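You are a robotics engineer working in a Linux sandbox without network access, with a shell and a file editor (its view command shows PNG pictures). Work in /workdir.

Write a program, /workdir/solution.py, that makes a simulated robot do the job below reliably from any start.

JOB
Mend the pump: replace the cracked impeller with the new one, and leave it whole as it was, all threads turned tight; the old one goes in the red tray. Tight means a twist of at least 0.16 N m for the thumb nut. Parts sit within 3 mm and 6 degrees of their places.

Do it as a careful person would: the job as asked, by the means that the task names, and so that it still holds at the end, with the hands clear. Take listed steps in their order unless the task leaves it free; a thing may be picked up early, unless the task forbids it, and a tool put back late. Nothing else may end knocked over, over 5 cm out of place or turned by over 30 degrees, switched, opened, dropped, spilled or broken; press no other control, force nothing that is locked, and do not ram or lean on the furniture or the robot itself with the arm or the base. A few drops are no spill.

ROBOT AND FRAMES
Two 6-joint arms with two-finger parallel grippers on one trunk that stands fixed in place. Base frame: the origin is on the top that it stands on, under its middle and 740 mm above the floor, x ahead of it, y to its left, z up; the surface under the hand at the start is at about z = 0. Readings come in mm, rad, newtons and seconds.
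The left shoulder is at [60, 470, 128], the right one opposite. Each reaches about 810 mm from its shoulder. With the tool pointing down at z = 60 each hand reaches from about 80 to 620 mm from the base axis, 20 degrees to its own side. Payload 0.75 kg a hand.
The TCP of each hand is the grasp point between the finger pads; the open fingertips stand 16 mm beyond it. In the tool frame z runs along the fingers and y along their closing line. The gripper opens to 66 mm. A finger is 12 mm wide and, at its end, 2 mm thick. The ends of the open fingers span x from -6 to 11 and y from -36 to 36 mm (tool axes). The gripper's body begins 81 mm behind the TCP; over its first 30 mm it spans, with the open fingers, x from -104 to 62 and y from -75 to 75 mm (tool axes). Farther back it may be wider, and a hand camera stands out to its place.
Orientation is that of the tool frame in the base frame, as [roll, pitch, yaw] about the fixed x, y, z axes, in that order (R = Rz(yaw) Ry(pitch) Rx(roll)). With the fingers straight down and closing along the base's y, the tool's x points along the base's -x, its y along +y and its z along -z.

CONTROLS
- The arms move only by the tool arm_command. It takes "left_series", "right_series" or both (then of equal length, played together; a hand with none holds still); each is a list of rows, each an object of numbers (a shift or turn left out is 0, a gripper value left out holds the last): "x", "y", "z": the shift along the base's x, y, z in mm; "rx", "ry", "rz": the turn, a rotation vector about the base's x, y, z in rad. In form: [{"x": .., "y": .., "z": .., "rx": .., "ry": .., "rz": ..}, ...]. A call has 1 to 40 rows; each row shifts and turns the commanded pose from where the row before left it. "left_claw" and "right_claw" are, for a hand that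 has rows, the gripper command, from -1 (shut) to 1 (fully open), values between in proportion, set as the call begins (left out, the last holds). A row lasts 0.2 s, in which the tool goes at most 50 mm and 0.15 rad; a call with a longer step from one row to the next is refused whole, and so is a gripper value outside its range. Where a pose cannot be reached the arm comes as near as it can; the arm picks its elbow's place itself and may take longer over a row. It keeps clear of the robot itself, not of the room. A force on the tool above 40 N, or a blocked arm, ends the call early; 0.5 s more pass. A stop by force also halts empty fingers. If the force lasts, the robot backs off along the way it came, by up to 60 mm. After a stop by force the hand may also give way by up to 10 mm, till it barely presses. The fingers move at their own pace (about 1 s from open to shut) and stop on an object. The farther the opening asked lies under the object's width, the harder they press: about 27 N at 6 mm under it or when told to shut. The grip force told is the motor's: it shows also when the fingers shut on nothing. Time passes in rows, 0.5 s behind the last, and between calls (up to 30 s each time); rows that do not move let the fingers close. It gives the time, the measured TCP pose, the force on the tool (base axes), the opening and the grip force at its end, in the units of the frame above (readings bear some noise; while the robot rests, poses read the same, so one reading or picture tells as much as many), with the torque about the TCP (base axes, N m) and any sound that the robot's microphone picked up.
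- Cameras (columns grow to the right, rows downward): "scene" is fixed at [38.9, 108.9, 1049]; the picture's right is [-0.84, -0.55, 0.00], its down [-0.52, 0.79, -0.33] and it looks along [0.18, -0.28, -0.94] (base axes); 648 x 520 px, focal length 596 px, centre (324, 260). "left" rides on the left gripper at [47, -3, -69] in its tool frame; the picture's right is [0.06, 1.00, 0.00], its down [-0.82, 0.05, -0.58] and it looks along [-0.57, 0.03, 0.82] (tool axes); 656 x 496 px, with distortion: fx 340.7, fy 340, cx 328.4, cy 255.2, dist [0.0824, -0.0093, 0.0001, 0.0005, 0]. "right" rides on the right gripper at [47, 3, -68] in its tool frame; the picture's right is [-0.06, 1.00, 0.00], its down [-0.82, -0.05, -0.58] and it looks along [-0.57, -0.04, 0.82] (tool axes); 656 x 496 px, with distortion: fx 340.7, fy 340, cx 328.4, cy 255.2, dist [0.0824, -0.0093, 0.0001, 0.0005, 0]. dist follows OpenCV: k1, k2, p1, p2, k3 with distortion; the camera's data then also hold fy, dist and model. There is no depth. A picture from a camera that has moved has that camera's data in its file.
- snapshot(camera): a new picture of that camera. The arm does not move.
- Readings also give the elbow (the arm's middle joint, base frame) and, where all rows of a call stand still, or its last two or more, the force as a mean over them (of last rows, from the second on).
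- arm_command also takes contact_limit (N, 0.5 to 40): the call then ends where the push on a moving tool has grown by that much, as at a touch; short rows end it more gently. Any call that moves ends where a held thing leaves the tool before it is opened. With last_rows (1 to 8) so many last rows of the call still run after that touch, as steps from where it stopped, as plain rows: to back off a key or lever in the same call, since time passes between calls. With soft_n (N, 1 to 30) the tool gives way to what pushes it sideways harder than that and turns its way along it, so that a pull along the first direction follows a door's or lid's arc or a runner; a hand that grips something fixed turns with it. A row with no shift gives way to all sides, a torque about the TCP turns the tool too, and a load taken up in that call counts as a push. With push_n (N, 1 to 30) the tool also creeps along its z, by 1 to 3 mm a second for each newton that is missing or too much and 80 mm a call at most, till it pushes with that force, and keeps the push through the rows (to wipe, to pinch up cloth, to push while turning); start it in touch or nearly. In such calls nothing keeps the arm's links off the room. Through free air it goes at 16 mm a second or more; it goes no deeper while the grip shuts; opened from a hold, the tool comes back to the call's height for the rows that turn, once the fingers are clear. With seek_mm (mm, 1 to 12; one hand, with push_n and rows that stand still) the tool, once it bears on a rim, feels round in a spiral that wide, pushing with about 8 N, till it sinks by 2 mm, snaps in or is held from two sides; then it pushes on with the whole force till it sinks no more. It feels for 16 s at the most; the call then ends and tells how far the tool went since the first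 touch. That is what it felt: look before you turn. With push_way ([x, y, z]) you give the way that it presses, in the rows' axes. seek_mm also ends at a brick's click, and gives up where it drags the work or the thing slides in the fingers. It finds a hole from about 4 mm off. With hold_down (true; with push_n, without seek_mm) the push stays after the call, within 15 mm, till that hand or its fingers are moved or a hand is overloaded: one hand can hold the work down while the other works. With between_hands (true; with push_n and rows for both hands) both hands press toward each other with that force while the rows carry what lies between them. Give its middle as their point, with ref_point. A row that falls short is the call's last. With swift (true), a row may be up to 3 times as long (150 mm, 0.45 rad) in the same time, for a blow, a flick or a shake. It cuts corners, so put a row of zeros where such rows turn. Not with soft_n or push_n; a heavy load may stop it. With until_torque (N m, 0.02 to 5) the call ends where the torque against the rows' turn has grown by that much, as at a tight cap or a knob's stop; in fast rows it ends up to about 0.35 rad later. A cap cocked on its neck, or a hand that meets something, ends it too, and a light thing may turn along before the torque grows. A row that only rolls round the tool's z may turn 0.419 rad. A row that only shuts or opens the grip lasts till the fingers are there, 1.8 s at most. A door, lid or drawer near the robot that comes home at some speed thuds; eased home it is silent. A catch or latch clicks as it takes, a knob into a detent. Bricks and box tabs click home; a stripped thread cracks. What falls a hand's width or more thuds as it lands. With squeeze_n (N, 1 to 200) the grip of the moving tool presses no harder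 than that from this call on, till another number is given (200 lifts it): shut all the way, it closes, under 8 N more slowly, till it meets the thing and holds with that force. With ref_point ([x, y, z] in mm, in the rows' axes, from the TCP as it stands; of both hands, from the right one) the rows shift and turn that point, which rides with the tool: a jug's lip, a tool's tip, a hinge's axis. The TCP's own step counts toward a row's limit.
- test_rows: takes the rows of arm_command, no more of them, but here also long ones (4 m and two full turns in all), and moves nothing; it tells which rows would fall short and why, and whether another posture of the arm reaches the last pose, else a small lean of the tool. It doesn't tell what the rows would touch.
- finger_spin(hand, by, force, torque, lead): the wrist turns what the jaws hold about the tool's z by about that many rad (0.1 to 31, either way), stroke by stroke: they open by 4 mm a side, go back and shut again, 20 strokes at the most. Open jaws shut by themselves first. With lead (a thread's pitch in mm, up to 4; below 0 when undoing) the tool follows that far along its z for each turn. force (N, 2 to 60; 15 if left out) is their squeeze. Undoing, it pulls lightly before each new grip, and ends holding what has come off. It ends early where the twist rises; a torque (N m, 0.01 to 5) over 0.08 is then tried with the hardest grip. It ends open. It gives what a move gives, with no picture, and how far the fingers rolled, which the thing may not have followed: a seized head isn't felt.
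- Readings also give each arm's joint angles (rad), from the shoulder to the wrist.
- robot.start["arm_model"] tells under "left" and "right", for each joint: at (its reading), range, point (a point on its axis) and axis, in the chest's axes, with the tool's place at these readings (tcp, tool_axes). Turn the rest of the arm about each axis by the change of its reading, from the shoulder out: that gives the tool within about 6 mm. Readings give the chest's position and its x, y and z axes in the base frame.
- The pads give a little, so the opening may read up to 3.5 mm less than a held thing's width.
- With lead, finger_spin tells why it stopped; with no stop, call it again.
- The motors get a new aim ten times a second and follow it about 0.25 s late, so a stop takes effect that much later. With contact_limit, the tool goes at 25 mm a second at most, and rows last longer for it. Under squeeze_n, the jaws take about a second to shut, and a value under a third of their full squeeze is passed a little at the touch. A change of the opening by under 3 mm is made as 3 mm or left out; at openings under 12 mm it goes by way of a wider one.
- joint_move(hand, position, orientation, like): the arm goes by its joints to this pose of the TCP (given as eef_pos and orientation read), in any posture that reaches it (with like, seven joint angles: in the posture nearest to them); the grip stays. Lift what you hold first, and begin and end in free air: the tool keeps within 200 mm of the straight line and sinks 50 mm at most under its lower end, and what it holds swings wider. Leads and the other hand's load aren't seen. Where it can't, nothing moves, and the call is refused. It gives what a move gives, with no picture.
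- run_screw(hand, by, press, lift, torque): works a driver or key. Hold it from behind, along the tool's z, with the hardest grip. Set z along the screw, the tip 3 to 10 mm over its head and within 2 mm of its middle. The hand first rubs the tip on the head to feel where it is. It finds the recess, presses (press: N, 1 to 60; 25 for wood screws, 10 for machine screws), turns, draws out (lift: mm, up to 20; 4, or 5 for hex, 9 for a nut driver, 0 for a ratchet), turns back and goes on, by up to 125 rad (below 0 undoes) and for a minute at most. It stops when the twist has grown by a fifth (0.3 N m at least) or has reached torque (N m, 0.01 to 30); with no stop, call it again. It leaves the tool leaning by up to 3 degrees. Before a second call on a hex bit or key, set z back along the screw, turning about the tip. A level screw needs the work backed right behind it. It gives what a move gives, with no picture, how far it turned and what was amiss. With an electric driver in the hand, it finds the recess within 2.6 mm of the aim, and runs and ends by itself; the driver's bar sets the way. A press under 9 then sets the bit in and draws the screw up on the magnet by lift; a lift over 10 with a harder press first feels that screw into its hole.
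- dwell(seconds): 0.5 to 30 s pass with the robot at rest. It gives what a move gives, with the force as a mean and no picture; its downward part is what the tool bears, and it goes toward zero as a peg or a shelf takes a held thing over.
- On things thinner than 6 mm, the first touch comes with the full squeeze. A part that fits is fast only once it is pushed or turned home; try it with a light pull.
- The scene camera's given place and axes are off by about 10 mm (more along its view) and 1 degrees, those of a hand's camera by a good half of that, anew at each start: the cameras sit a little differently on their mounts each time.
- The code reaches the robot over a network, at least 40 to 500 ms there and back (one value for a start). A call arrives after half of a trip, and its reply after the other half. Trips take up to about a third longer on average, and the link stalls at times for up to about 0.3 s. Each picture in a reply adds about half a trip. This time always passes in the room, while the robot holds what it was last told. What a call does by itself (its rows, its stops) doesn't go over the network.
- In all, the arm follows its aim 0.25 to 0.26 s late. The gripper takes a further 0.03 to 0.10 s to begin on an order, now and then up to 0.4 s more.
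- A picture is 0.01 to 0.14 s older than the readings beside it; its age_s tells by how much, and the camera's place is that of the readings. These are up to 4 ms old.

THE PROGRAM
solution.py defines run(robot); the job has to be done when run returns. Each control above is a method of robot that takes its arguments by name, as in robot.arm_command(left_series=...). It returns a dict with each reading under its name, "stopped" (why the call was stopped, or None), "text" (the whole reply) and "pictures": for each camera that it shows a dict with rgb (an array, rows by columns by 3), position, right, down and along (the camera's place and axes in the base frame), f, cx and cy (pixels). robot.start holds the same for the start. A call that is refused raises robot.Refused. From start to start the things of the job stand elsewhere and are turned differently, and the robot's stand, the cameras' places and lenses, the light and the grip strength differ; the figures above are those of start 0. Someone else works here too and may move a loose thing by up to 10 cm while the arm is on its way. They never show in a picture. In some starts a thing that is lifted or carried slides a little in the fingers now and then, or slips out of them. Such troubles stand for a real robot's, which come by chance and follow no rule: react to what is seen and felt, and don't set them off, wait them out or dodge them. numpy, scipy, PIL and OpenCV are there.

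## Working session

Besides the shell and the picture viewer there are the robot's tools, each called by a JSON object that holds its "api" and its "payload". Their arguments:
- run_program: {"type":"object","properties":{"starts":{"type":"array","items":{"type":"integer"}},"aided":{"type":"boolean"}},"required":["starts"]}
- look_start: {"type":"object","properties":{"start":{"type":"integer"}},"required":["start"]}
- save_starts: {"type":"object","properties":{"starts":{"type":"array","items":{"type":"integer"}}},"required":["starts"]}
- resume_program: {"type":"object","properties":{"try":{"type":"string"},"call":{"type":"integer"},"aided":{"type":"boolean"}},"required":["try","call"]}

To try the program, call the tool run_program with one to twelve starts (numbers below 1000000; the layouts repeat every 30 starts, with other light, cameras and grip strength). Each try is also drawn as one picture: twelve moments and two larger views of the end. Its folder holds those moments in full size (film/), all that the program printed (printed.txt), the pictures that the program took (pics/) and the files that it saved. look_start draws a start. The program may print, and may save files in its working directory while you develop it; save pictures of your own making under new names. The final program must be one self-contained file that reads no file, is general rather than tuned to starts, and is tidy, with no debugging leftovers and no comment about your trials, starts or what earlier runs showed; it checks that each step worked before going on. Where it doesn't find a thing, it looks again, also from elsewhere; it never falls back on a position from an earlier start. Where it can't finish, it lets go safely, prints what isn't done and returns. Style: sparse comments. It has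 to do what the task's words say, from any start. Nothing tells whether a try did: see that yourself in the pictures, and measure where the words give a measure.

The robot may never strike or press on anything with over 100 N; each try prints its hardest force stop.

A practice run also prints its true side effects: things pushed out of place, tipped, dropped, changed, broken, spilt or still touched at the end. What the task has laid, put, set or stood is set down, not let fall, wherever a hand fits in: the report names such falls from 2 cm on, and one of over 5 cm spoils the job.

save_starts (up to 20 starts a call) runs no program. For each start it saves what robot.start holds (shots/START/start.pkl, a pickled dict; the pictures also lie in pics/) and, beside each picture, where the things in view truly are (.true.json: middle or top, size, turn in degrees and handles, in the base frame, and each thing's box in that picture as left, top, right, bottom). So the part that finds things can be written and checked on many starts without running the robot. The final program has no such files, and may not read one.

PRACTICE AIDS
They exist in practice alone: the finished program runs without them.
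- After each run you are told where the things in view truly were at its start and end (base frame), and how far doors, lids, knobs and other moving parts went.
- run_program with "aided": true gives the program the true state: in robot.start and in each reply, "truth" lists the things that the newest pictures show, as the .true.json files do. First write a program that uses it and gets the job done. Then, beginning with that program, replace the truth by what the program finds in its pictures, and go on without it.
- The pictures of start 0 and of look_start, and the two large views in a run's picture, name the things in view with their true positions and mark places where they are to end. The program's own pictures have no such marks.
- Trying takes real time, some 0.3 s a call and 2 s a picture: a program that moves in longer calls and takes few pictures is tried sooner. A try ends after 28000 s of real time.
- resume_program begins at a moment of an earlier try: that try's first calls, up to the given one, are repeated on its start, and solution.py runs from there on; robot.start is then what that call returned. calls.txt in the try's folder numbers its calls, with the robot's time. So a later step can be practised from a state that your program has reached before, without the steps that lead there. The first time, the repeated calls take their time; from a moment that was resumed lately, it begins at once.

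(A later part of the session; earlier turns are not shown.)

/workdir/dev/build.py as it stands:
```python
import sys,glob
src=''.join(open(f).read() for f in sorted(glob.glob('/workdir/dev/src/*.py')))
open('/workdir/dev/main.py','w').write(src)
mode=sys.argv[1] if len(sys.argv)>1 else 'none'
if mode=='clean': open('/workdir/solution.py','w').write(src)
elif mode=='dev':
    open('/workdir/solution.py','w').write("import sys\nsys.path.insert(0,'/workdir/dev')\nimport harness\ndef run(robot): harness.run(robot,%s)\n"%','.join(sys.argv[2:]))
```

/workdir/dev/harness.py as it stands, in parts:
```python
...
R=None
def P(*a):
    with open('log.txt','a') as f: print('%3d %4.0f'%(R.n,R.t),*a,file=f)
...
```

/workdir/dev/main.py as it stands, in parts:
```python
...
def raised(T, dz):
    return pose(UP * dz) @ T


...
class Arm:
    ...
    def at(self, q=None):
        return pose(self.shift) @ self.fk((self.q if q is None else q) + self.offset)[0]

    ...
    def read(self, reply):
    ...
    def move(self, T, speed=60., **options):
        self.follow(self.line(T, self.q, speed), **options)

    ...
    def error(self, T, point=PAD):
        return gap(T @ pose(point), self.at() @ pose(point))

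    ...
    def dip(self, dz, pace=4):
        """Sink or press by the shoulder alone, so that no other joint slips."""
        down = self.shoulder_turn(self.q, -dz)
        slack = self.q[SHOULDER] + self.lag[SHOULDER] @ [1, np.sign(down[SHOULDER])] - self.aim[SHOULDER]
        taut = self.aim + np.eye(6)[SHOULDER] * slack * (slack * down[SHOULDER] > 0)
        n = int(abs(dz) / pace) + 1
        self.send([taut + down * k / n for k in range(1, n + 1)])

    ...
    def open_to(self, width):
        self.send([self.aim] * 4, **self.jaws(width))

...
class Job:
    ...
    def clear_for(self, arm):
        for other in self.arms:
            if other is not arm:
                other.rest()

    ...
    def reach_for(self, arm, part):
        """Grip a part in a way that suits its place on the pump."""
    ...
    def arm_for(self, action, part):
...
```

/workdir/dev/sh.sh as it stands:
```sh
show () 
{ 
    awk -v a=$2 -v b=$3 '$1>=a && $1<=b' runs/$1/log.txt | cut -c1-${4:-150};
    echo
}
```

```bash
cd /workdir; . dev/sh.sh; show 033_start98 133 330 150 | grep -v "look\|measure\|calibrate\|match\|check_hold" | head -190
```

```text
133  270   pull_cap
133  270   hold_down
134  272   find_pump
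135  277    travel [218.9  43.3 250. ] err [-0.   0.   1.8 -0.1  0.   0.1] push -2.5
137  283    travel [267.4  43.5 116.4] err [-2.4  1.3  0.3 -0.1 -0.  -0.2] push 1.7
138  284    move [267.4  43.5  92.4] err [ 0.9  1.5 -1.6  0.  -0.1  0.1] push 1.2
139  286    dip 8.0 z 86.7 push 2.5 op 66.0
140  287    dip 5.0 z 86.1 push 7.4 op 66.0
141  288    dip 4.1 z 85.2 push 7.6 op 66.0
142  289    dip 4.0 z 85.0 push 10.9 op 66.0
143  290    dip 2.0 z 84.5 push 12.1 op 66.0
144  291    dip 2.0 z 84.6 push 12.2 op 66.0
145  292    dip 2.0 z 84.4 push 15.0 op 66.0
145  292   approach
146  297    travel [234.8  -4.7 151. ] err [ 1.5  0.3  7.1  0.9 -0.3 -0.3] push -0.1
148  299    move [234.5  -7.3 131.2] err [-1.  -0.3  3.4  0.8 -0.1 -0. ] push 1.5
149  301    move [234.5  -7.3 107.2] err [ 1.1 -0.5  1.9  0.3 -0.3 -0. ] push 1.9
153  304    settle 3 [ 1.2 -0.3  2.1  0.3 -0.4  0.1] -> [-0.5 -0.   1.7  0.2  0.3 -0.1]
155  306 ## drain_p[251,12,49]/-89/0 shaft_c[246,12,96]/-89/0
155  306   grip
157  308    dip -2.0 z 106.2 push -4.0 op 13.6
158  308 ## drain_p[251,12,49]/-89/0 shaft_c[246,12,96]/-89/0
159  310    dip -2.0 z 106.7 push -0.9 op 13.6
160  310 ## drain_p[251,12,49]/-89/0 shaft_c[246,12,98]/-89/0
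161  311    dip -2.0 z 108.6 push -1.5 op 13.6
162  311 ## drain_p[251,12,49]/-89/0 shaft_c[246,12,98]/-89/0
163  312    dip -2.0 z 110.4 push -1.0 op 13.6
164  312 ## drain_p[251,12,49]/-89/0 shaft_c[246,11,100]/-89/0
165  314    dip -2.0 z 112.7 push -0.6 op 13.6
166  314 ## drain_p[251,12,49]/-89/0 shaft_c[246,12,102]/-89/1
167  315    dip -2.0 z 113.7 push -1.2 op 13.6
168  315 ## drain_p[251,12,49]/-89/0 shaft_c[247,13,105]/-89/1
169  316    dip -2.0 z 118.0 push -1.4 op 13.6
170  316 ## drain_p[251,12,49]/-89/0 shaft_c[247,13,107]/-89/1
171  317    dip -2.0 z 118.4 push -1.1 op 13.6
172  317 ## drain_p[251,12,49]/-89/0 shaft_c[247,12,108]/-89/1
173  319    dip -2.0 z 123.3 push -1.0 op 13.6
174  319 ## drain_p[251,12,49]/-89/0 shaft_c[247,13,113]/-89/2
175  320    dip -2.0 z 123.3 push -1.9 op 13.6
176  320 ## drain_p[251,12,49]/-89/0 shaft_c[247,12,113]/-89/2
177  321    dip -2.0 z 125.2 push -1.7 op 13.6
178  321 ## drain_p[251,12,49]/-89/0 shaft_c[247,12,115]/-89/2
179  322    dip -2.0 z 127.2 push 0.4 op 13.6
180  322 ## drain_p[251,12,49]/-89/0 shaft_c[247,13,117]/-89/2
181  324    dip -2.0 z 128.8 push -1.9 op 13.6
182  324 ## drain_p[251,12,49]/-89/0 shaft_c[247,13,118]/-89/3
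183  325    dip -2.0 z 129.5 push -2.4 op 13.6
184  325 ## drain_p[251,12,49]/-89/0 shaft_c[246,12,119]/-89/2
185  325 ## drain_p[251,12,49]/-89/0 shaft_c[246,12,119]/-89/2
185  325   lift
186  326    dip -20.0 z 149.8 push -1.4 op 13.6
189  330    move [241.5  92.4 124.3] err [-1.3 -0.7 -2.9  0.3  0.  -0.1] push -1.9
191  335    move [234.6  -7.9 159.8] err [-0.8 -0.2  2.4  0.2 -0.1  0.1] push -1.9
191  335   insert
192  336    travel [234.4  -8.1 138.5] err [-0.3 -0.2  1.2  0.2  0.  -0. ] push -0.9
194  338    move [234.5  -8.  121.3] err [-0.4  0.5  1.1  0.2  0.   0.1] push 1.8
195  339    settle 1 [-0.4  0.6  1.1  0.2  0.   0.1] -> [-0.2  0.5  1.7  0.3 -0.1  0.1]
197  341    dip 7.2 z 110.6 push 0.3 op 13.6
198  342    dip 3.0 z 108.2 push 2.6 op 13.6
199  342   push_home
199  342    held_rise 1.9
200  344    dip 5.0 z 107.6 push 4.6 op 13.6
201  345    dip 5.0 z 107.3 push 9.4 op 13.6
202  346 !! arm_command ['heard: snap']
202  346    dip 4.1 z 106.5 push 15.3 op 13.6
202  346    held_rise 0.1
202  346   release
205  350    move [234.1  -7.8 131.8] err [-0.7 -0.1  2.5  0.4  0.  -0.1] push -2.4
206  350   pull_cap
206  350   hold_down
207  353   find_pump
208  358    travel [218.6  43.2 250. ] err [-0.5 -0.4  0.1 -0.3 -0.1  0. ] push -2.5
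210  363    travel [267.6  42.4 115.9] err [-1.  -1.7 -1.8  0.   0.  -0.3] push 1.5
211  365    move [267.6  42.4  91.9] err [ 1.1  0.9 -0.4  0.1  0.1  0.4] push 1.7
212  366    dip 8.0 z 86.0 push 4.0 op 66.0
213  367    dip 5.0 z 85.6 push 7.3 op 66.0
214  368    dip 4.2 z 85.0 push 9.7 op 66.0
215  369    dip 2.7 z 84.7 push 10.7 op 66.0
216  370    dip 2.1 z 84.1 push 15.0 op 66.0
216  370   approach
217  375    travel [234.9  -5.6 150.5] err [ 0.2  0.4  0.8  0.2 -0.1 -0.1] push -0.7
219  377    move [234.1  -8.6 130.7] err [-0.2  0.2 -0.5  0.2  0.2 -0.1] push 2.0
220  379    move [234.1  -8.6 106.7] err [ 0.2  0.9 -0.4  0.2  0.2 -0.2] push 1.9
223  381 ## drain_p[251,11,49]/-89/0 shaft_c[246,11,96]/-89/0
223  381   grip
225  384    dip -2.0 z 106.7 push -4.4 op 13.6
226  384 ## drain_p[251,11,49]/-89/0 shaft_c[246,11,96]/-89/0
227  385    dip -2.0 z 106.7 push -5.5 op 13.6
228  385 ## drain_p[251,11,49]/-89/0 shaft_c[246,11,96]/-89/0
229  387    dip -2.0 z 106.8 push -7.9 op 13.6
230  387 ## drain_p[251,11,49]/-89/0 shaft_c[246,11,96]/-89/0
231  388    dip -2.0 z 106.8 push -9.7 op 13.6
232  388 ## drain_p[251,11,49]/-89/0 shaft_c[246,11,96]/-89/1
233  389    dip -2.0 z 106.9 push -8.6 op 13.6
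234  389 ## drain_p[251,11,49]/-89/0 shaft_c[246,10,96]/-89/1
235  390    dip -2.0 z 106.9 push -9.4 op 13.6
236  390 ## drain_p[251,10,49]/-89/0 shaft_c[245,10,96]/-89/1
237  392    dip -2.0 z 107.0 push -8.7 op 13.6
238  392 ## drain_p[251,10,49]/-89/0 shaft_c[245,10,96]/-89/1
239  393    dip -2.0 z 107.0 push -12.3 op 13.6
240  393 ## drain_p[251,10,49]/-89/0 shaft_c[245,10,96]/-89/1
241  394    dip -2.0 z 107.1 push -10.9 op 13.6
242  394 ## drain_p[250,10,49]/-89/0 shaft_c[245,10,96]/-89/1
243  395    dip -2.0 z 107.2 push -13.1 op 13.6
244  395 ## drain_p[250,10,49]/-89/0 shaft_c[245,9,96]/-89/1
245  396    dip -2.0 z 107.1 push -13.3 op 13.6
246  396 ## drain_p[250,9,49]/-89/0 shaft_c[244,9,96]/-89/1
247  398    dip -2.0 z 107.3 push -15.3 op 13.6
248  398 ## drain_p[250,9,49]/-89/0 shaft_c[244,9,96]/-89/1
249  399    dip -2.0 z 107.6 push -16.5 op 13.6
250  399 ## drain_p[250,9,49]/-89/1 shaft_c[244,9,96]/-89/1
251  400    dip -2.0 z 107.8 push -16.4 op 13.6
252  400 ## drain_p[249,9,49]/-89/1 shaft_c[244,8,96]/-88/1
253  400 ## drain_p[249,9,49]/-89/1 shaft_c[243,8,96]/-88/1
253  400   lift
254  402    dip -20.0 z 107.8 push -19.1 op 13.6
255  403    move [231.9 -11.3 107.8] err [ 0.2  0.3 -0.2  0.  -0.  -0.3] push -9.5
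255  403   release
259  409    move [240.3  90.4 123.9] err [ 0.8 -0.3 -1.   0.3 -0.2  0.3] push -1.4
260  412 ## the pump comes up with the shaft cap
260  412 ## end; real 256 s, pictures 43 todo 7
```

```bash
cd /workdir; for s in 98 109; do echo $s; grep -n "heard\|==\|Trouble" runs/031_start$s/log.txt | cut -c1-120 | head -40; done; grep -n "heard\|Trouble" runs/032_start109/log.txt | head; sed -n 1,12p runs/031_start98/calls.txt | cut -c1-200; sed -n 146,153p runs/031_start98/calls.txt | cut -c1-300
```

```text
98
26: 18   34 == take off thumb nut
83: 62  132 == take off thumb nut
141:109  234 == take off cover
167:133  270 == take off shaft cap
183:153  299 ## Trouble: the pump comes up with the shaft cap.
211:175  326 ## Trouble: the pump comes up with the shaft cap.
236:193  350 ## Trouble: the pump comes up with the shaft cap.
261:211  375 ## Trouble: the pump comes up with the shaft cap.
287:231  402 ## Trouble: the pump comes up with the shaft cap.
311:247  425 ## Trouble: the right arm was stopped.
321:253  436 !! arm_command ['heard: pop']
109
26: 18   32 == take off thumb nut
82: 61  125 == take off thumb nut
141:107  221 == take off cover
166:132  255 == take off shaft cap
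181:147  275 ## Trouble: the pump comes up with the shaft cap.
207:166  298 ## Trouble: the pump comes up with the shaft cap.
232:184  322 ## Trouble: the pump comes up with the shaft cap.
258:207  350 ## Trouble: the pump comes up with the shaft cap.
283:225  375 ## Trouble: the pump comes up with the shaft cap.
309:244  401 ## Trouble: the pump comes up with the shaft cap.
24:152  286 !! arm_command ['heard: pop']
1 1.9 s joint_move
2 3.6 s joint_move
3 3.8 s snapshot
4 4.7 s snapshot
5 9.7 s arm_command
6 9.9 s snapshot
7 13.6 s arm_command
8 13.9 s snapshot
9 18.0 s arm_command
10 18.2 s snapshot
11 18.9 s snapshot
12 21.2 s joint_move
146 290.4 s arm_command
147 291.3 s arm_command
148 292.3 s arm_command
149 294.0 s arm_command
150 294.9 s arm_command
151 296.0 s arm_command
152 296.9 s arm_command
153 298.6 s arm_command
```

```bash
cd /workdir; cat > dev/x2.py <<'E'
arm=job.arm_for('take off',job.cap); cap=job.cap
def tt(): return ' '.join('%s%s/%.1f'%(t['name'][:7],t['centre'],t['tilt']) for t in (R.truth or []) if 'tilt' in t and any(n in t['name'] for n in ('drain','cap','cracked')))
def see(a): R.snapshot(camera=a.side); P('##',tt())
job.tries=0
job.clear_for(arm)
job.reach_for(arm,cap)
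g=arm.at()
see(arm)
for k in range(14):
    arm.dip(-2.5); see(arm)
    if arm.at()[2,3]>g[2,3]+4: break
P('## state',job.sounds)
E
python dev/build.py dev resume=\'031_start98\' n=133 script=\'x2.py\'; cat solution.py
```

```text
import sys
sys.path.insert(0,'/workdir/dev')
import harness
def run(robot): harness.run(robot,resume='031_start98',n=133,script='x2.py')
```

{"api": "resume_program", "payload": {"try": "031_start98", "call": 133, "aided": true}}

```text
start 98: the program ran to its end; ended at 298 s after 24 calls; force stops 0; side effects: pump clip is still touched; picture: runs/034_start98/film.png
truly, at the start (base frame, mm): drain pump middle [249.0, 13.0, 49.0], turned -89.0 degrees; new impeller middle [188.0, 334.0, 20.0], turned 160.0 degrees; pump cover middle [243.0, 12.0, 100.0], turned -89.0 degrees; shaft cap middle [243.0, 12.0, 96.0], turned -89.0 degrees; thumb nut middle [242.0, 64.0, 93.0], turned -89.0 degrees; thumb nut middle [245.0, -40.0, 93.0], turned -89.0 degrees; red tray top [213.0, -183.0, 4.0], turned -88.0 degrees; red tray middle [213.0, -183.0, 7.0], turned -88.0 degrees; small red t-shirt middle [396.0, 254.0, 11.0], its own corners (two of the hem, then the upper outer ends) [[505.0, 281.0, 12.0], [505.0, 207.0, 8.0], [426.0, 188.0, 9.0], [424.0, 319.0, 11.0]], the middle of its top edge [508.0, 259.0, 8.0], 27% lying open; pump leaflet middle [551.0, -129.0, 133.0], turned -90.0 degrees; spares tray middle [188.0, 334.0, 7.0], turned -110.0 degrees
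truly, at the end (base frame, mm): drain pump middle [251.0, 12.0, 49.0], turned -89.0 degrees; new impeller middle [188.0, 334.0, 20.0], turned 160.0 degrees; pump cover middle [265.0, -428.0, 28.0], turned -145.0 degrees; shaft cap middle [246.0, 12.0, 101.0], turned -89.0 degrees; thumb nut middle [190.0, 157.0, 16.0], turned -167.0 degrees; thumb nut middle [303.0, -307.0, 16.0], turned 161.0 degrees; cracked impeller middle [245.0, 12.0, 73.0], turned -89.0 degrees; red tray top [213.0, -183.0, 4.0], turned -88.0 degrees; red tray middle [213.0, -183.0, 7.0], turned -88.0 degrees; spares tray middle [188.0, 334.0, 7.0], turned -110.0 degrees; small red t-shirt middle [396.0, 254.0, 11.0], its own corners (two of the hem, then the upper outer ends) [[505.0, 281.0, 12.0], [505.0, 207.0, 8.0], [426.0, 188.0, 9.0], [424.0, 319.0, 11.0]], the middle of its top edge [508.0, 259.0, 8.0], 27% lying open; pump leaflet middle [551.0, -129.0, 133.0], turned -90.0 degrees
157 end; real 32 s, pictures 8 todo 7
```

```bash
cd /workdir; . dev/sh.sh; show 034_start98 133 160 190
```

```text
133  270   approach
134  277    travel [236.3  -3.5 151.9] err [-0.7  1.6  8.4  0.9 -0.1  0.2] push -1.3
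135  277    look r sc 0.83 [235.9  -3.1  -0.5] yaw -88.2 tilt 0.0 tcp [236.8  -5.3 143.6] drain_p[251,12,49]/-89/0
135  277    measure shaft cap sc 0.95 0.86 believed 0.00 shaft_c[246,12,96]/-89/0
136  279    move [235.9  -3.1 131.5] err [ 1.3 -0.3  0.9  0.3 -0.4 -0.3] push 0.9
137  282    move [235.9  -3.1 107.5] err [-0.9  1.4  3.3  0.6 -0.1 -0.1] push 1.2
138  282    look r sc 0.76 [235.8  -3.    0.4] yaw -88.2 tilt 0.0 tcp [236.7  -4.7 104.2] drain_p[251,12,49]/-89/0
138  282    measure shaft cap sc 0.94 -0.55 believed 0.00 shaft_c[246,12,96]/-89/0
145  289    settle 7 [-0.9  1.8  4.2  0.6 -0.1 -0.1] -> [ 0.2  0.4  1.7  0.1  0.3 -0.1]
146  289    look r sc 0.77 [235.7  -3.2  -0. ] yaw -88.2 tilt 0.0 tcp [235.6  -3.4 106.7] drain_p[251,12,49]/-89/0
146  289    measure shaft cap sc 0.98 -0.62 believed 0.00 shaft_c[246,12,96]/-89/0
147  291   grip
149  292 ## drain p[251.0, 12.0, 49.0]/0.0 shaft c[246.0, 12.0, 96.0]/0.0 cracked[246.0, 12.0, 73.0]/0.0
150  294    dip -2.5 z 107.0 push -3.4 op 13.6
151  294 ## drain p[251.0, 12.0, 49.0]/0.0 shaft c[245.0, 12.0, 96.0]/0.0 cracked[246.0, 12.0, 73.0]/0.0
152  295 !! arm_command ['heard: pop']
152  295    dip -2.5 z 109.5 push 0.6 op 13.6
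153  295 ## drain p[251.0, 12.0, 49.0]/0.0 shaft c[246.0, 12.0, 98.0]/0.0 cracked[245.0, 12.0, 73.0]/0.0
154  296    dip -2.5 z 109.7 push -0.5 op 13.6
155  296 ## drain p[251.0, 12.0, 49.0]/0.0 shaft c[245.0, 12.0, 99.0]/0.0 cracked[245.0, 12.0, 73.0]/0.0
156  298    dip -2.5 z 112.0 push -0.8 op 13.6
157  298 ## drain p[251.0, 12.0, 49.0]/0.0 shaft c[246.0, 12.0, 101.0]/0.0 cracked[245.0, 12.0, 73.0]/0.0
157  298 ## state ['pop']
157  298 ## end; real 32 s, pictures 8 todo 7
```

```bash
cd /workdir; cat > dev/x2.py <<'E'
arm=job.arm_for('take off',job.cap); cap=job.cap
def tt(): return ' '.join('%s%s/%.1f'%(t['name'][:7],t['centre'],t['tilt']) for t in (R.truth or []) if 'tilt' in t and any(n in t['name'] for n in ('drain','cap','cracked')))
def see(a): R.snapshot(camera=a.side); P('##',tt())
arm.read(R.start); arm.aim=arm.q+arm.lag[:,0]
P('##',R.start['text'])
g=arm.at()
see(arm)
for k in range(10):
    arm.dip(-2.5); see(arm)
    if arm.at()[2,3]>g[2,3]+4: break
P('## state',job.sounds)
E
python dev/build.py dev resume=\'031_start98\' n=133 script=\'x2.py\'; cat solution.py
```

```text
import sys
sys.path.insert(0,'/workdir/dev')
import harness
def run(robot): harness.run(robot,resume='031_start98',n=133,script='x2.py')
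```

{"api": "resume_program", "payload": {"try": "031_start98", "call": 149, "aided": true}}

```text
start 98: the program ran to its end; ended at 307 s after 21 calls; force stops 0; side effects: pump clip is still touched; picture: runs/035_start98/film.png
truly, at the start (base frame, mm): drain pump middle [249.0, 13.0, 49.0], turned -89.0 degrees; new impeller middle [188.0, 334.0, 20.0], turned 160.0 degrees; pump cover middle [243.0, 12.0, 100.0], turned -89.0 degrees; shaft cap middle [243.0, 12.0, 96.0], turned -89.0 degrees; thumb nut middle [242.0, 64.0, 93.0], turned -89.0 degrees; thumb nut middle [245.0, -40.0, 93.0], turned -89.0 degrees; red tray top [213.0, -183.0, 4.0], turned -88.0 degrees; red tray middle [213.0, -183.0, 7.0], turned -88.0 degrees; small red t-shirt middle [396.0, 254.0, 11.0], its own corners (two of the hem, then the upper outer ends) [[505.0, 281.0, 12.0], [505.0, 207.0, 8.0], [426.0, 188.0, 9.0], [424.0, 319.0, 11.0]], the middle of its top edge [508.0, 259.0, 8.0], 27% lying open; pump leaflet middle [551.0, -129.0, 133.0], turned -90.0 degrees; spares tray middle [188.0, 334.0, 7.0], turned -110.0 degrees
truly, at the end (base frame, mm): drain pump middle [250.0, 11.0, 51.0], turned -88.0 degrees; new impeller middle [188.0, 334.0, 20.0], turned 160.0 degrees; pump cover middle [265.0, -428.0, 28.0], turned -145.0 degrees; shaft cap middle [245.0, 11.0, 98.0], turned -88.0 degrees; thumb nut middle [190.0, 157.0, 16.0], turned -167.0 degrees; thumb nut middle [303.0, -307.0, 16.0], turned 161.0 degrees; cracked impeller middle [245.0, 11.0, 75.0], turned -88.0 degrees; red tray top [213.0, -183.0, 4.0], turned -88.0 degrees; red tray middle [213.0, -183.0, 7.0], turned -88.0 degrees; spares tray middle [188.0, 334.0,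 7.0], turned -110.0 degrees; small red t-shirt middle [396.0, 254.0, 11.0], its own corners (two of the hem, then the upper outer ends) [[505.0, 281.0, 12.0], [505.0, 207.0, 8.0], [426.0, 188.0, 9.0], [424.0, 319.0, 11.0]], the middle of its top edge [508.0, 259.0, 8.0], 27% lying open; pump leaflet middle [551.0, -129.0, 133.0], turned -90.0 degrees
154 end; real 27 s, pictures 11 todo 7
```

```bash
cd /workdir; cut -c1-200 runs/035_start98/log.txt
```

```text
133  294 ## time_s: 294.0
left_eef_pos: [229.2, 453.6, 248.3]
left_orientation: [3.086, 0.0, 2.984]
left_wrist_force: [-0.1, 0.1, 0.4]
left_mean force: [0.2, -0.04, -0.07]
left_torque: [0.03, 0.0, 0.0]
left_opening: 38.4
left_grasp_force: 0.1
left_joint angles: [0.162, -0.625, 0.0, 2.056, -0.058, 1.712, -0.003]
left_elbow: [-66.0, 491.1, 405.9]
right_eef_pos: [248.6, 6.1, 105.1]
right_orientation: [-3.134, -0.042, -1.946]
right_wrist_force: [0.9, 0.5, -0.2]
right_mean force: [-0.19, -0.82, -0.08]
right_torque: [-0.12, 0.07, 0.02]
right_opening: 12.9
right_grasp_force: 33.2
right_joint angles: [1.196, 0.62, 0.0, 1.063, -0.007, 1.503, 0.0]
right_elbow: [141.1, -262.9, 338.1]
right joints allow a turn about the tool's z of: [2.967, -2.967]
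chest position: [-0.0, -0.0, 128.2]
chest axes: [[1.0, 0.0, -0.0001], [0.0, 1.0, 0.0], [0.0001, 0.0, 1.0]]
134  294 ## drain p[251.0, 12.0, 49.0]/0.0 shaft c[245.0, 12.0, 96.0]/0.0 cracked[246.0, 12.0, 73.0]/0.0
135  295    dip -2.5 z 106.3 push -8.1 op 12.9
136  295 ## drain p[251.0, 12.0, 49.0]/0.0 shaft c[245.0, 12.0, 96.0]/0.0 cracked[246.0, 12.0, 73.0]/0.0
137  296    dip -2.5 z 108.1 push -9.3 op 12.9
138  296 ## drain p[250.0, 11.0, 50.0]/0.0 shaft c[245.0, 11.0, 97.0]/0.0 cracked[245.0, 11.0, 74.0]/0.0
139  298    dip -2.5 z 108.1 push -7.7 op 12.9
140  298 ## drain p[251.0, 12.0, 50.0]/0.0 shaft c[246.0, 12.0, 97.0]/0.0 cracked[246.0, 12.0, 74.0]/0.0
141  299    dip -2.5 z 108.1 push -8.6 op 12.9
142  299 ## drain p[251.0, 12.0, 50.0]/0.0 shaft c[246.0, 12.0, 98.0]/0.0 cracked[246.0, 12.0, 74.0]/0.0
143  300    dip -2.5 z 107.8 push -6.5 op 12.9
144  300 ## drain p[250.0, 12.0, 50.0]/0.0 shaft c[245.0, 12.0, 97.0]/0.0 cracked[245.0, 12.0, 74.0]/0.0
145  301    dip -2.5 z 107.9 push -9.3 op 12.9
146  301 ## drain p[250.0, 12.0, 50.0]/0.0 shaft c[245.0, 12.0, 97.0]/0.0 cracked[245.0, 12.0, 74.0]/0.0
147  302    dip -2.5 z 108.2 push -7.1 op 12.9
148  302 ## drain p[251.0, 12.0, 50.0]/0.0 shaft c[246.0, 12.0, 98.0]/0.0 cracked[245.0, 12.0, 75.0]/0.0
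149  304    dip -2.5 z 108.4 push -8.5 op 12.9
150  304 ## drain p[251.0, 12.0, 51.0]/0.0 shaft c[246.0, 12.0, 98.0]/0.0 cracked[245.0, 12.0, 75.0]/0.0
151  305    dip -2.5 z 107.9 push -7.8 op 12.9
152  305 ## drain p[250.0, 12.0, 50.0]/0.0 shaft c[245.0, 11.0, 97.0]/0.0 cracked[245.0, 11.0, 74.0]/0.0
153  306    dip -2.5 z 107.9 push -10.2 op 12.9
154  306 ## drain p[250.0, 11.0, 51.0]/0.0 shaft c[245.0, 11.0, 98.0]/0.0 cracked[245.0, 11.0, 75.0]/0.0
154  306 ## state []
154  306 ## end; real 27 s, pictures 11 todo 7
```

```bash
cd /workdir; for s in 98 109; do grep -B1 -A3 " grip$" runs/031_start$s/log.txt | grep -A3 -B3 "lift" | grep "dip -\|settle" | cut -c1-150; echo; done
cat > dev/x2.py <<'E'
arm=job.arm_for('take off',job.cap); cap=job.cap
def tt(): return ' '.join('%s%s/%.1f'%(t['name'][:7],t['centre'],t['tilt']) for t in (R.truth or []) if 'tilt' in t and any(n in t['name'] for n in ('drain','cap','cracked')))
def see(a): R.snapshot(camera=a.side); P('##',tt())
arm.read(R.start); arm.aim=arm.q+arm.lag[:,0]
see(arm)
arm.open_to(27)
arm.move(raised(arm.at(),25))
cap.grip=24
job.reach_for(arm,cap)
g=arm.at()
see(arm)
for k in range(8):
    arm.dip(-2); see(arm)
    if arm.at()[2,3]>g[2,3]+4: break
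P('## state',job.sounds)
E
python dev/build.py dev resume=\'031_start98\' n=133 script=\'x2.py\'
```

```text
121  252    settle 6 [-0.2 -0.3  3.4  0.1 -0.3 -0. ] -> [-0.3  0.3  1.4 -0.  -0.3 -0. ]
147  291    settle 7 [-0.6 -0.3 -3.9 -0.1  0.2  0. ] -> [ 0.2  0.3  1.9  0.5  0.  -0.1]
150  295    dip -18.0 z 106.6 push -9.6 op 12.9
172  322    dip -25.0 z 108.5 push -6.5 op 13.6
190  346    dip -32.0 z 109.0 push -9.4 op 13.6
208  371    dip -39.0 z 110.2 push -11.7 op 13.6
225  394    settle 2 [-0.4  1.1 -0.8 -0.1  0.2 -0.2] -> [-0.2  0.4 -0.6 -0.2  0.3 -0.3]
228  398    dip -46.0 z 108.4 push -12.4 op 13.6
244  420    settle 1 [-0.8  1.3 -0.   0.2  0.1 -0.1] -> [-0.3  0.6  0.8 -0.   0.2 -0.1]

120  237    settle 8 [-0.  -1.4  2.5 -0.4 -0.2  0. ] -> [-0.3  0.1  2.1  0.3 -0.3  0.1]
141  268    settle 4 [-1.4 -0.8  1.4 -0.2  0.2 -0. ] -> [ 0.  -0.8  1.9 -0.2 -0.   0.1]
144  272    dip -18.0 z 109.4 push -8.0 op 14.0
160  291    settle 1 [-0.9 -0.6 -1.   0.3  0.2 -0.2] -> [-0.  -0.6 -0.2  0.2 -0.  -0. ]
163  294    dip -25.0 z 119.0 push -8.3 op 14.0
181  317    dip -32.0 z 131.5 push -6.7 op 14.0
201  342    settle 5 [ 0.9  0.8 -0.2 -0.1 -0.  -0.1] -> [ 0.2  0.   0.4  0.2 -0.3  0.2]
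204  345    dip -39.0 z 137.2 push -7.7 op 14.0
222  369    dip -46.0 z 142.6 push -8.7 op 14.0
238  391    settle 1 [ 1.   1.   0.2  0.1 -0.1 -0. ] -> [ 0.8 -0.1  1.1 -0.2 -0.2  0.5]
241  394    dip -53.0 z 149.3 push -9.0 op 14.0
```

{"api": "resume_program", "payload": {"try": "031_start98", "call": 149, "aided": true}}

```text
start 98: the program ran to its end; ended at 324 s after 35 calls; force stops 0; side effects: pump clip is still touched; picture: runs/036_start98/film.png
truly, at the start (base frame, mm): drain pump middle [249.0, 13.0, 49.0], turned -89.0 degrees; new impeller middle [188.0, 334.0, 20.0], turned 160.0 degrees; pump cover middle [243.0, 12.0, 100.0], turned -89.0 degrees; shaft cap middle [243.0, 12.0, 96.0], turned -89.0 degrees; thumb nut middle [242.0, 64.0, 93.0], turned -89.0 degrees; thumb nut middle [245.0, -40.0, 93.0], turned -89.0 degrees; red tray top [213.0, -183.0, 4.0], turned -88.0 degrees; red tray middle [213.0, -183.0, 7.0], turned -88.0 degrees; small red t-shirt middle [396.0, 254.0, 11.0], its own corners (two of the hem, then the upper outer ends) [[505.0, 281.0, 12.0], [505.0, 207.0, 8.0], [426.0, 188.0, 9.0], [424.0, 319.0, 11.0]], the middle of its top edge [508.0, 259.0, 8.0], 27% lying open; pump leaflet middle [551.0, -129.0, 133.0], turned -90.0 degrees; spares tray middle [188.0, 334.0, 7.0], turned -110.0 degrees
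truly, at the end (base frame, mm): drain pump middle [250.0, 11.0, 50.0], turned -88.0 degrees; new impeller middle [188.0, 334.0, 20.0], turned 160.0 degrees; pump cover middle [265.0, -428.0, 28.0], turned -145.0 degrees; shaft cap middle [245.0, 10.0, 97.0], turned -89.0 degrees; thumb nut middle [190.0, 157.0, 16.0], turned -167.0 degrees; thumb nut middle [303.0, -307.0, 16.0], turned 161.0 degrees; cracked impeller middle [246.0, 11.0, 74.0], turned -88.0 degrees; red tray top [213.0, -183.0, 4.0], turned -88.0 degrees; red tray middle [213.0, -183.0, 7.0], turned -88.0 degrees; spares tray middle [188.0, 334.0, 7.0], turned -110.0 degrees; small red t-shirt middle [396.0, 254.0, 11.0], its own corners (two of the hem, then the upper outer ends) [[505.0, 281.0, 12.0], [505.0, 207.0, 8.0], [426.0, 188.0, 9.0], [424.0, 319.0, 11.0]], the middle of its top edge [508.0, 259.0, 8.0], 27% lying open; pump leaflet middle [551.0, -129.0, 133.0], turned -90.0 degrees
168 end; real 39 s, pictures 12 todo 7
```

```bash
cd /workdir; cut -c1-200 runs/036_start98/log.txt; ls runs/036_start98/pics
```

```text
134  294 ## drain p[251.0, 12.0, 49.0]/0.0 shaft c[245.0, 12.0, 96.0]/0.0 cracked[246.0, 12.0, 73.0]/0.0
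136  298    move [235.4  -3.2 131.1] err [ 0.2 -0.7  0.9  0.2 -0.1 -0. ] push -1.8
136  298   approach
137  299    travel [236.3  -3.5 156.9] err [ 1.1 -1.5  4.2  0.4 -0.4 -0.3] push -2.2
138  299    look r sc 0.81 [235.7  -2.7  -0.5] yaw -88.2 tilt 0.0 tcp [235.1  -2.1 152.8] drain_p[251,12,49]/-89/0
138  299    measure shaft cap sc 0.97 0.37 believed 0.00 shaft_c[245,12,96]/-89/0
139  301    move [235.6  -2.7 136.5] err [-1.1  0.3  2.8  0.6 -0.1  0.2] push 0.5
140  303    move [235.6  -2.7 112.5] err [ 0.7 -0.1  2.8  0.2 -0.1 -0.1] push 0.8
141  303    look r sc 0.78 [235.8  -2.9  -0.1] yaw -88.3 tilt 0.0 tcp [234.9  -2.6 109.6] drain_p[251,12,49]/-89/0
141  303    measure shaft cap sc 0.90 -0.61 believed 0.00 shaft_c[245,12,96]/-89/0
149  311    settle 8 [ 0.9 -0.2  3.2  0.2 -0.1 -0.1] -> [-0.7  0.3  2.3 -0.2 -0.3  0.1]
150  312   grip
152  314 ## drain p[251.0, 12.0, 49.0]/0.0 shaft c[245.0, 12.0, 96.0]/0.0 cracked[246.0, 12.0, 73.0]/0.0
153  315    dip -2.0 z 109.1 push -1.4 op 13.6
154  315 ## drain p[251.0, 12.0, 49.0]/0.0 shaft c[245.0, 12.0, 96.0]/0.0 cracked[246.0, 12.0, 73.0]/0.0
155  316    dip -2.0 z 109.2 push -3.1 op 13.6
156  316 ## drain p[250.0, 12.0, 49.0]/0.0 shaft c[245.0, 12.0, 96.0]/0.0 cracked[246.0, 12.0, 73.0]/0.0
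157  318    dip -2.0 z 109.2 push -1.2 op 13.6
158  318 ## drain p[250.0, 12.0, 49.0]/0.0 shaft c[245.0, 12.0, 96.0]/0.0 cracked[245.0, 12.0, 73.0]/0.0
159  319    dip -2.0 z 109.3 push -1.9 op 13.6
160  319 ## drain p[250.0, 12.0, 49.0]/0.0 shaft c[245.0, 11.0, 96.0]/0.0 cracked[245.0, 12.0, 73.0]/0.0
161  320    dip -2.0 z 109.2 push 0.4 op 13.6
162  320 ## drain p[250.0, 12.0, 49.0]/0.0 shaft c[245.0, 11.0, 96.0]/0.0 cracked[245.0, 11.0, 73.0]/0.0
163  321    dip -2.0 z 109.3 push -3.7 op 13.6
164  321 ## drain p[250.0, 11.0, 49.0]/0.0 shaft c[245.0, 11.0, 96.0]/0.0 cracked[245.0, 11.0, 73.0]/0.0
165  322    dip -2.0 z 109.9 push -5.7 op 13.6
166  322 ## drain p[250.0, 10.0, 49.0]/1.0 shaft c[245.0, 10.0, 96.0]/0.0 cracked[245.0, 10.0, 73.0]/1.0
167  324    dip -2.0 z 110.2 push -4.4 op 13.6
168  324 ## drain p[250.0, 11.0, 50.0]/1.0 shaft c[245.0, 10.0, 97.0]/1.0 cracked[245.0, 10.0, 74.0]/1.0
168  324 ## state []
168  324 ## end; real 39 s, pictures 12 todo 7
182_right.json
182_right.png
186_right.json
186_right.png
189_right.json
189_right.png
201_right.json
201_right.png
203_right.json
203_right.png
205_right.json
205_right.png
207_right.json
207_right.png
209_right.json
209_right.png
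211_right.json
211_right.png
213_right.json
213_right.png
215_right.json
215_right.png
217_right.json
217_right.png
```

```bash
cd /workdir; cat > dev/x2.py <<'E'
arm=job.arm_for('take off',job.cap); cap=job.cap
def tt(): return ' '.join('%s%s/%.1f'%(t['name'][:7],t['centre'],t['tilt']) for t in (R.truth or []) if 'tilt' in t and any(n in t['name'] for n in ('drain','cap','cracked')))
def see(a): R.snapshot(camera=a.side); P('##',tt())
arm.read(R.start); arm.aim=arm.q+arm.lag[:,0]
g=arm.at()
arm.open_to(0); P('op',arm.opening,arm.push,arm.error(g))
see(arm)
for k in range(6):
    arm.dip(-3); see(arm)
    if arm.at()[2,3]>g[2,3]+4: break
P('## state',job.sounds)
E
python dev/build.py dev resume=\'031_start98\' n=133 script=\'x2.py\'
```

```text
(no output)
```

{"api": "resume_program", "payload": {"try": "031_start98", "call": 148, "aided": true}}

```text
start 98: the program ran to its end; ended at 302 s after 14 calls; force stops 0; side effects: pump clip is still touched; picture: runs/037_start98/film.png
truly, at the start (base frame, mm): drain pump middle [249.0, 13.0, 49.0], turned -89.0 degrees; new impeller middle [188.0, 334.0, 20.0], turned 160.0 degrees; pump cover middle [243.0, 12.0, 100.0], turned -89.0 degrees; shaft cap middle [243.0, 12.0, 96.0], turned -89.0 degrees; thumb nut middle [242.0, 64.0, 93.0], turned -89.0 degrees; thumb nut middle [245.0, -40.0, 93.0], turned -89.0 degrees; red tray top [213.0, -183.0, 4.0], turned -88.0 degrees; red tray middle [213.0, -183.0, 7.0], turned -88.0 degrees; small red t-shirt middle [396.0, 254.0, 11.0], its own corners (two of the hem, then the upper outer ends) [[505.0, 281.0, 12.0], [505.0, 207.0, 8.0], [426.0, 188.0, 9.0], [424.0, 319.0, 11.0]], the middle of its top edge [508.0, 259.0, 8.0], 27%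 lying open; pump leaflet middle [551.0, -129.0, 133.0], turned -90.0 degrees; spares tray middle [188.0, 334.0, 7.0], turned -110.0 degrees
truly, at the end (base frame, mm): drain pump middle [250.0, 11.0, 50.0], turned -89.0 degrees; new impeller middle [188.0, 334.0, 20.0], turned 160.0 degrees; pump cover middle [265.0, -428.0, 28.0], turned -145.0 degrees; shaft cap middle [245.0, 11.0, 97.0], turned -89.0 degrees; thumb nut middle [190.0, 157.0, 16.0], turned -167.0 degrees; thumb nut middle [303.0, -307.0, 16.0], turned 161.0 degrees; cracked impeller middle [245.0, 11.0, 74.0], turned -89.0 degrees; red tray top [213.0, -183.0, 4.0], turned -88.0 degrees; red tray middle [213.0, -183.0, 7.0], turned -88.0 degrees; spares tray middle [188.0, 334.0, 7.0], turned -110.0 degrees; small red t-shirt middle [396.0, 254.0, 11.0], its own corners (two of the hem, then the upper outer ends) [[505.0, 281.0, 12.0], [505.0, 207.0, 8.0], [426.0, 188.0, 9.0], [424.0, 319.0, 11.0]], the middle of its top edge [508.0, 259.0, 8.0], 27% lying open; pump leaflet middle [551.0, -129.0, 133.0], turned -90.0 degrees
147 end; real 19 s, pictures 7 todo 7
```

```bash
cd /workdir; cut -c1-200 runs/037_start98/log.txt; ls runs/037_start98/pics
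```

```text
134  294 op 12.9 0.3 [ 0.1 -0.   0.   0.  -0.  -0. ]
135  294 ## drain p[251.0, 12.0, 49.0]/0.0 shaft c[245.0, 12.0, 96.0]/0.0 cracked[246.0, 12.0, 73.0]/0.0
136  295    dip -3.0 z 106.2 push -8.2 op 12.9
137  295 ## drain p[250.0, 12.0, 49.0]/0.0 shaft c[245.0, 11.0, 96.0]/0.0 cracked[245.0, 12.0, 73.0]/0.0
138  296    dip -3.0 z 106.3 push -6.4 op 12.9
139  296 ## drain p[250.0, 12.0, 49.0]/0.0 shaft c[245.0, 12.0, 96.0]/0.0 cracked[245.0, 12.0, 73.0]/0.0
140  298    dip -3.0 z 106.5 push -10.5 op 12.9
141  298 ## drain p[250.0, 11.0, 49.0]/0.0 shaft c[245.0, 11.0, 96.0]/0.0 cracked[245.0, 11.0, 73.0]/0.0
142  299    dip -3.0 z 106.8 push -8.1 op 12.9
143  299 ## drain p[250.0, 11.0, 49.0]/0.0 shaft c[245.0, 11.0, 96.0]/0.0 cracked[245.0, 11.0, 73.0]/0.0
144  300    dip -3.0 z 107.0 push -7.7 op 12.9
145  300 ## drain p[250.0, 11.0, 49.0]/1.0 shaft c[245.0, 11.0, 96.0]/1.0 cracked[245.0, 11.0, 73.0]/1.0
146  301    dip -3.0 z 107.1 push -9.4 op 12.9
147  301 ## drain p[250.0, 11.0, 50.0]/1.0 shaft c[245.0, 11.0, 97.0]/1.0 cracked[245.0, 11.0, 74.0]/1.0
147  301 ## state []
147  301 ## end; real 19 s, pictures 7 todo 7
181_right.json
181_right.png
183_right.json
183_right.png
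185_right.json
185_right.png
187_right.json
187_right.png
189_right.json
189_right.png
192_right.json
192_right.png
194_right.json
194_right.png
```

```bash
cd /workdir; sed -i 's/^g=arm.at()$/arm.dip(-4); g=arm.at()/' dev/x2.py; cat dev/x2.py | sed -n 4,7p
```

```text
arm.read(R.start); arm.aim=arm.q+arm.lag[:,0]
arm.dip(-4); g=arm.at()
arm.open_to(0); P('op',arm.opening,arm.push,arm.error(g))
see(arm)
```

{"api": "resume_program", "payload": {"try": "031_start98", "call": 148, "aided": true}}

```text
start 98: the program ran to its end; ended at 298 s after 7 calls; force stops 0; side effects: pump clip is still touched; picture: runs/038_start98/film.png
truly, at the start (base frame, mm): drain pump middle [249.0, 13.0, 49.0], turned -89.0 degrees; new impeller middle [188.0, 334.0, 20.0], turned 160.0 degrees; pump cover middle [243.0, 12.0, 100.0], turned -89.0 degrees; shaft cap middle [243.0, 12.0, 96.0], turned -89.0 degrees; thumb nut middle [242.0, 64.0, 93.0], turned -89.0 degrees; thumb nut middle [245.0, -40.0, 93.0], turned -89.0 degrees; red tray top [213.0, -183.0, 4.0], turned -88.0 degrees; red tray middle [213.0, -183.0, 7.0], turned -88.0 degrees; small red t-shirt middle [396.0, 254.0, 11.0], its own corners (two of the hem, then the upper outer ends) [[505.0, 281.0, 12.0], [505.0, 207.0, 8.0], [426.0, 188.0, 9.0], [424.0, 319.0, 11.0]], the middle of its top edge [508.0, 259.0, 8.0], 27% lying open; pump leaflet middle [551.0, -129.0, 133.0], turned -90.0 degrees; spares tray middle [188.0, 334.0, 7.0], turned -110.0 degrees
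truly, at the end (base frame, mm): drain pump middle [251.0, 12.0, 49.0], turned -89.0 degrees; new impeller middle [188.0, 334.0, 20.0], turned 160.0 degrees; pump cover middle [265.0, -428.0, 28.0], turned -145.0 degrees; shaft cap middle [246.0, 12.0, 100.0], turned -89.0 degrees; thumb nut middle [190.0, 157.0, 16.0], turned -167.0 degrees; thumb nut middle [303.0, -307.0, 16.0], turned 161.0 degrees; cracked impeller middle [246.0, 12.0, 73.0], turned -89.0 degrees; red tray top [213.0, -183.0, 4.0], turned -88.0 degrees; red tray middle [213.0, -183.0, 7.0], turned -88.0 degrees; spares tray middle [188.0, 334.0, 7.0], turned -110.0 degrees; small red t-shirt middle [396.0, 254.0, 11.0], its own corners (two of the hem, then the upper outer ends) [[505.0, 281.0, 12.0], [505.0, 207.0, 8.0], [426.0, 188.0, 9.0], [424.0, 319.0, 11.0]], the middle of its top edge [508.0, 259.0, 8.0], 27% lying open; pump leaflet middle [551.0, -129.0, 133.0], turned -90.0 degrees
140 end; real 8 s, pictures 3 todo 7
```

```bash
cd /workdir; cut -c1-200 runs/038_start98/log.txt
```

```text
134  293    dip -4.0 z 107.2 push -1.4 op 26.9
135  295 !! arm_command ['heard: pop']
135  295 op 13.6 0.1 [-0.3 -0.4 -1.9 -0.   0.  -0. ]
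136  295 ## drain p[251.0, 12.0, 49.0]/0.0 shaft c[246.0, 12.0, 97.0]/0.0 cracked[246.0, 12.0, 73.0]/0.0
137  296    dip -3.0 z 110.2 push -1.9 op 13.6
138  296 ## drain p[251.0, 12.0, 49.0]/0.0 shaft c[246.0, 12.0, 99.0]/0.0 cracked[246.0, 12.0, 73.0]/0.0
139  298    dip -3.0 z 111.6 push -0.3 op 13.6
140  298 ## drain p[251.0, 12.0, 49.0]/0.0 shaft c[246.0, 12.0, 100.0]/1.0 cracked[246.0, 12.0, 73.0]/0.0
140  298 ## state ['pop']
140  298 ## end; real 8 s, pictures 3 todo 7
```

```bash
cd /workdir; sed -i 's/^arm.dip(-4); g=arm.at()$/g=arm.at()/' dev/x2.py; python dev/build.py dev resume=\'031_start109\' n=132 script=\'x2.py\'
```

```text
(no output)
```

{"api": "resume_program", "payload": {"try": "031_start109", "call": 142, "aided": true}}

```text
start 109: the program ran to its end; ended at 277 s after 14 calls; force stops 0; side effects: pump clip is still touched; picture: runs/039_start109/film.png
truly, at the start (base frame, mm): drain pump middle [178.0, 49.0, 49.0], turned -118.0 degrees; new impeller middle [260.0, 273.0, 20.0], turned -180.0 degrees; pump cover middle [174.0, 51.0, 100.0], turned -118.0 degrees; thumb nut middle [199.0, 97.0, 93.0], turned -118.0 degrees; thumb nut middle [149.0, 5.0, 93.0], turned -118.0 degrees; red tray top [252.0, -230.0, 4.0], turned -67.0 degrees; small red t-shirt middle [446.0, 204.0, 11.0], its own corners (two of the hem, then the upper outer ends) [[555.0, 231.0, 12.0], [555.0, 157.0, 8.0], [476.0, 138.0, 9.0], [474.0, 269.0, 11.0]], the middle of its top edge [558.0, 209.0, 8.0], 27% lying open; red tray middle [252.0, -230.0, 7.0], turned -67.0 degrees; spares tray middle [260.0, 273.0, 7.0], turned -90.0 degrees; pump leaflet middle [599.0, -164.0, 133.0], turned -90.0 degrees
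truly, at the end (base frame, mm): drain pump middle [177.0, 50.0, 51.0], turned -119.0 degrees; pump cover middle [253.0, 442.0, 28.0], turned -52.0 degrees; shaft cap middle [173.0, 52.0, 98.0], turned -119.0 degrees; thumb nut middle [108.0, 192.0, 16.0], turned 148.0 degrees; thumb nut middle [101.0, 271.0, 16.0], turned 162.0 degrees; cracked impeller middle [173.0, 52.0, 75.0], turned -119.0 degrees; red tray top [252.0, -230.0, 4.0], turned -67.0 degrees; spares tray middle [260.0, 273.0, 7.0], turned -90.0 degrees; red tray middle [252.0, -230.0, 7.0], turned -67.0 degrees; small red t-shirt middle [446.0, 204.0, 11.0], its own corners (two of the hem, then the upper outer ends) [[555.0, 231.0, 12.0], [555.0, 157.0, 8.0], [476.0, 138.0, 9.0], [474.0, 269.0, 11.0]], the middle of its top edge [558.0, 209.0, 8.0], 27% lying open
146 end; real 15 s, pictures 7 todo 7
```

```bash
cd /workdir; cut -c1-200 runs/039_start109/log.txt
```

```text
133  271 op 14.0 0.5 [ 0.4 -0.3  0.  -0.   0.   0. ]
134  271 ## drain p[178.0, 49.0, 49.0]/0.0 shaft c[173.0, 51.0, 96.0]/0.0 cracked[173.0, 51.0, 73.0]/0.0
135  272    dip -3.0 z 106.2 push -7.1 op 14.0
136  272 ## drain p[178.0, 49.0, 49.0]/0.0 shaft c[173.0, 51.0, 96.0]/0.0 cracked[173.0, 51.0, 73.0]/0.0
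137  273    dip -3.0 z 106.1 push -6.6 op 14.0
138  273 ## drain p[177.0, 49.0, 49.0]/0.0 shaft c[173.0, 52.0, 96.0]/0.0 cracked[173.0, 52.0, 73.0]/0.0
139  274    dip -3.0 z 106.4 push -8.1 op 13.7
140  274 ## drain p[177.0, 49.0, 49.0]/0.0 shaft c[173.0, 52.0, 96.0]/0.0 cracked[173.0, 52.0, 73.0]/0.0
141  275    dip -3.0 z 106.7 push -7.9 op 13.7
142  275 ## drain p[177.0, 50.0, 49.0]/0.0 shaft c[173.0, 52.0, 96.0]/0.0 cracked[172.0, 52.0, 73.0]/0.0
143  276    dip -3.0 z 106.9 push -7.4 op 13.7
144  276 ## drain p[177.0, 50.0, 49.0]/0.0 shaft c[173.0, 52.0, 96.0]/0.0 cracked[173.0, 52.0, 73.0]/0.0
145  277    dip -3.0 z 108.9 push -8.9 op 13.7
146  277 ## drain p[177.0, 50.0, 51.0]/0.0 shaft c[173.0, 52.0, 98.0]/0.0 cracked[173.0, 52.0, 75.0]/0.0
146  277 ## state []
146  277 ## end; real 15 s, pictures 7 todo 7
```

```bash
cd /workdir; . dev/sh.sh; show 031_start98 240 260 170; show 032_start109 132 175 140 | grep -v "look\|measure\|calibrate\|match\|check_hold"
```

```text
240  414    look r sc 0.83 [231.6  -9.6  -0.8] yaw -86.6 tilt 0.0 tcp [231.2  -9.  150.9] drain_p[247,5,49]/-87/0
240  414    measure shaft cap sc 0.95 -0.21 believed 0.00 shaft_c[242,5,96]/-85/0
241  416    move [231.6  -9.6 131.2] err [-0.8  0.7 -0.2  0.   0.1  0.2] push 0.7
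242  419    move [231.6  -9.6 107.2] err [-0.8  0.9 -0.8  0.1  0.1 -0.1] push 1.3
243  419    look r sc 0.74 [231.5  -9.6  -0. ] yaw -86.7 tilt 0.0 tcp [232.2 -10.9 108. ] drain_p[247,5,49]/-87/0
243  419    measure shaft cap sc 0.90 -0.82 believed 0.00 shaft_c[242,5,96]/-85/0
244  420    settle 1 [-0.8  1.3 -0.   0.2  0.1 -0.1] -> [-0.3  0.6  0.8 -0.   0.2 -0.1]
245  421   grip
246  423   lift
247  425 !! arm_command ['stopped in row 2 (right hand): the arm was blocked; the commanded pose is now the measured one']
247  425 ## Trouble: the right arm was stopped.
247  425 ## Stopped: could not take off the shaft cap. Not done: take off the shaft cap, discard the cracked impeller, fit the new impeller, fit the shaft cap, fit the co
247  425   back_off
249  427    move [230.3 -11.1 128.8] err [-0.7 -0.8  2.8  0.3  0.   0. ] push -10.8
250  428   spot [116. -84.]
250  428   carry
251  431    travel [115.9 -85.1  87.7] err [  0.9   0.4 -17.4  -1.3   0.1   0. ] push 33.1
252  431    check_hold sc 0.90 hold [-1.4 -0.1 17.1] tilt 0.1 op 12.9 shaft_c[125,-70,96]/-74/0
252  431   spot [ 348. -260.]
252  431   carry
253  436 !! arm_command ['heard: pop']
253  436    travel [ 346.9 -260.8   87.1] err [-1.6 -0.1 -2.5  0.3  0.3 -0.1] push 1.7
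254  436    check_hold sc 0.90 hold [-1.6 -0.1 17.2] tilt 0.1 op 12.9 shaft_c[357,-246,79]/-117/1
254  436   set_down
255  439    move [ 346.7 -260.9   25.2] err [-0.6 -0.6 -1.   0.1  0.1 -0. ] push 1.4
256  440    move [ 346.7 -260.9   16.2] err [-0.4 -0.5 -1.5 -0.   0.1 -0. ] push 6.3
256  440   release
259  445    move [ 347.  -260.5   52.7] err [-0.1 -0.  -0.7 -0.3  0.3  0. ] push -1.4
260  445    match shaft cap [ 347.8 -259.7   -0.2] yaw -119 sc 0.95 share 0.75 shaft_c[355,-246,7]/-117/0

132  255   pull_cap
132  255   hold_down
133  256   find_pump
134  262    travel [169.2   2.3 250. ] err [-2.5  0.4 -0.   0.   0.4  0.5] push -3.3
136  267    travel [219.7  11.  115.9] err [-1.9 -0.   2.1  0.6  0.  -0.1] push 0.7
137  268    move [219.7  11.   91.9] err [ 0.9  0.1 -0.2  0.5 -0.2  0.1] push 1.4
138  269    dip 8.0 z 87.6 push 3.4 op 66.1
139  270    dip 5.0 z 87.0 push 5.9 op 65.8
140  271    dip 5.0 z 86.0 push 7.8 op 66.1
141  272    dip 3.9 z 85.5 push 11.7 op 66.1
142  273    dip 2.0 z 85.3 push 13.4 op 66.1
142  273   approach
143  278    travel [176.   52.6 150.4] err [-1.5 -0.6  2.5 -0.3 -0.  -0. ] push 0.4
145  279    move [177.   55.4 130.7] err [-0.3 -1.1  1.6 -0.5  0.3  0.2] push 1.7
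146  281    move [177.   55.4 106.7] err [-0.2 -0.4  0.  -0.2  0.1  0.2] push 1.4
149  283 ## drain_p[178,49,49]/-119/0 shaft_c[173,51,96]/-119/0
150  283   grip
152  286 !! arm_command ['heard: pop']
152  286    dip -1.5 z 106.5 push -0.7 op 14.0
153  287 ## helper push 14.9
154  287 ## drain_p[178,49,49]/-119/0 shaft_c[173,52,96]/-119/0
154  287   lift
155  288    dip -20.0 z 125.3 push -1.1 op 14.0
158  291    move [200.2 -43.2 125. ] err [ 1.8  1.5 -2.1 -0.2  0.  -0.2] push -2.3
159  294   spot [328.  48.]
159  294   carry
160  297    travel [325.   53.1  87.1] err [ 0.4  0.5  1.2  0.3 -0.1  0. ] push 1.7
161  297   set_down
162  299    move [324.7  53.3  25.3] err [-0.8  0.7 -0.5  0.2  0.  -0. ] push 2.1
163  301    move [324.7  53.3  16.3] err [-1.1  1.6 -3.1  0.3  0.2 -0.2] push 5.8
163  301   release
166  305    move [325.6  51.7  54.5] err [ 0.3 -0.   4.5 -0.6 -0.3  0.1] push -3.2
168  305 ## drain_p[178,49,49]/-119/0 shaft_c[323,47,7]/-103/0
168  305 ## end; real 65 s, pictures 10 todo 7
```

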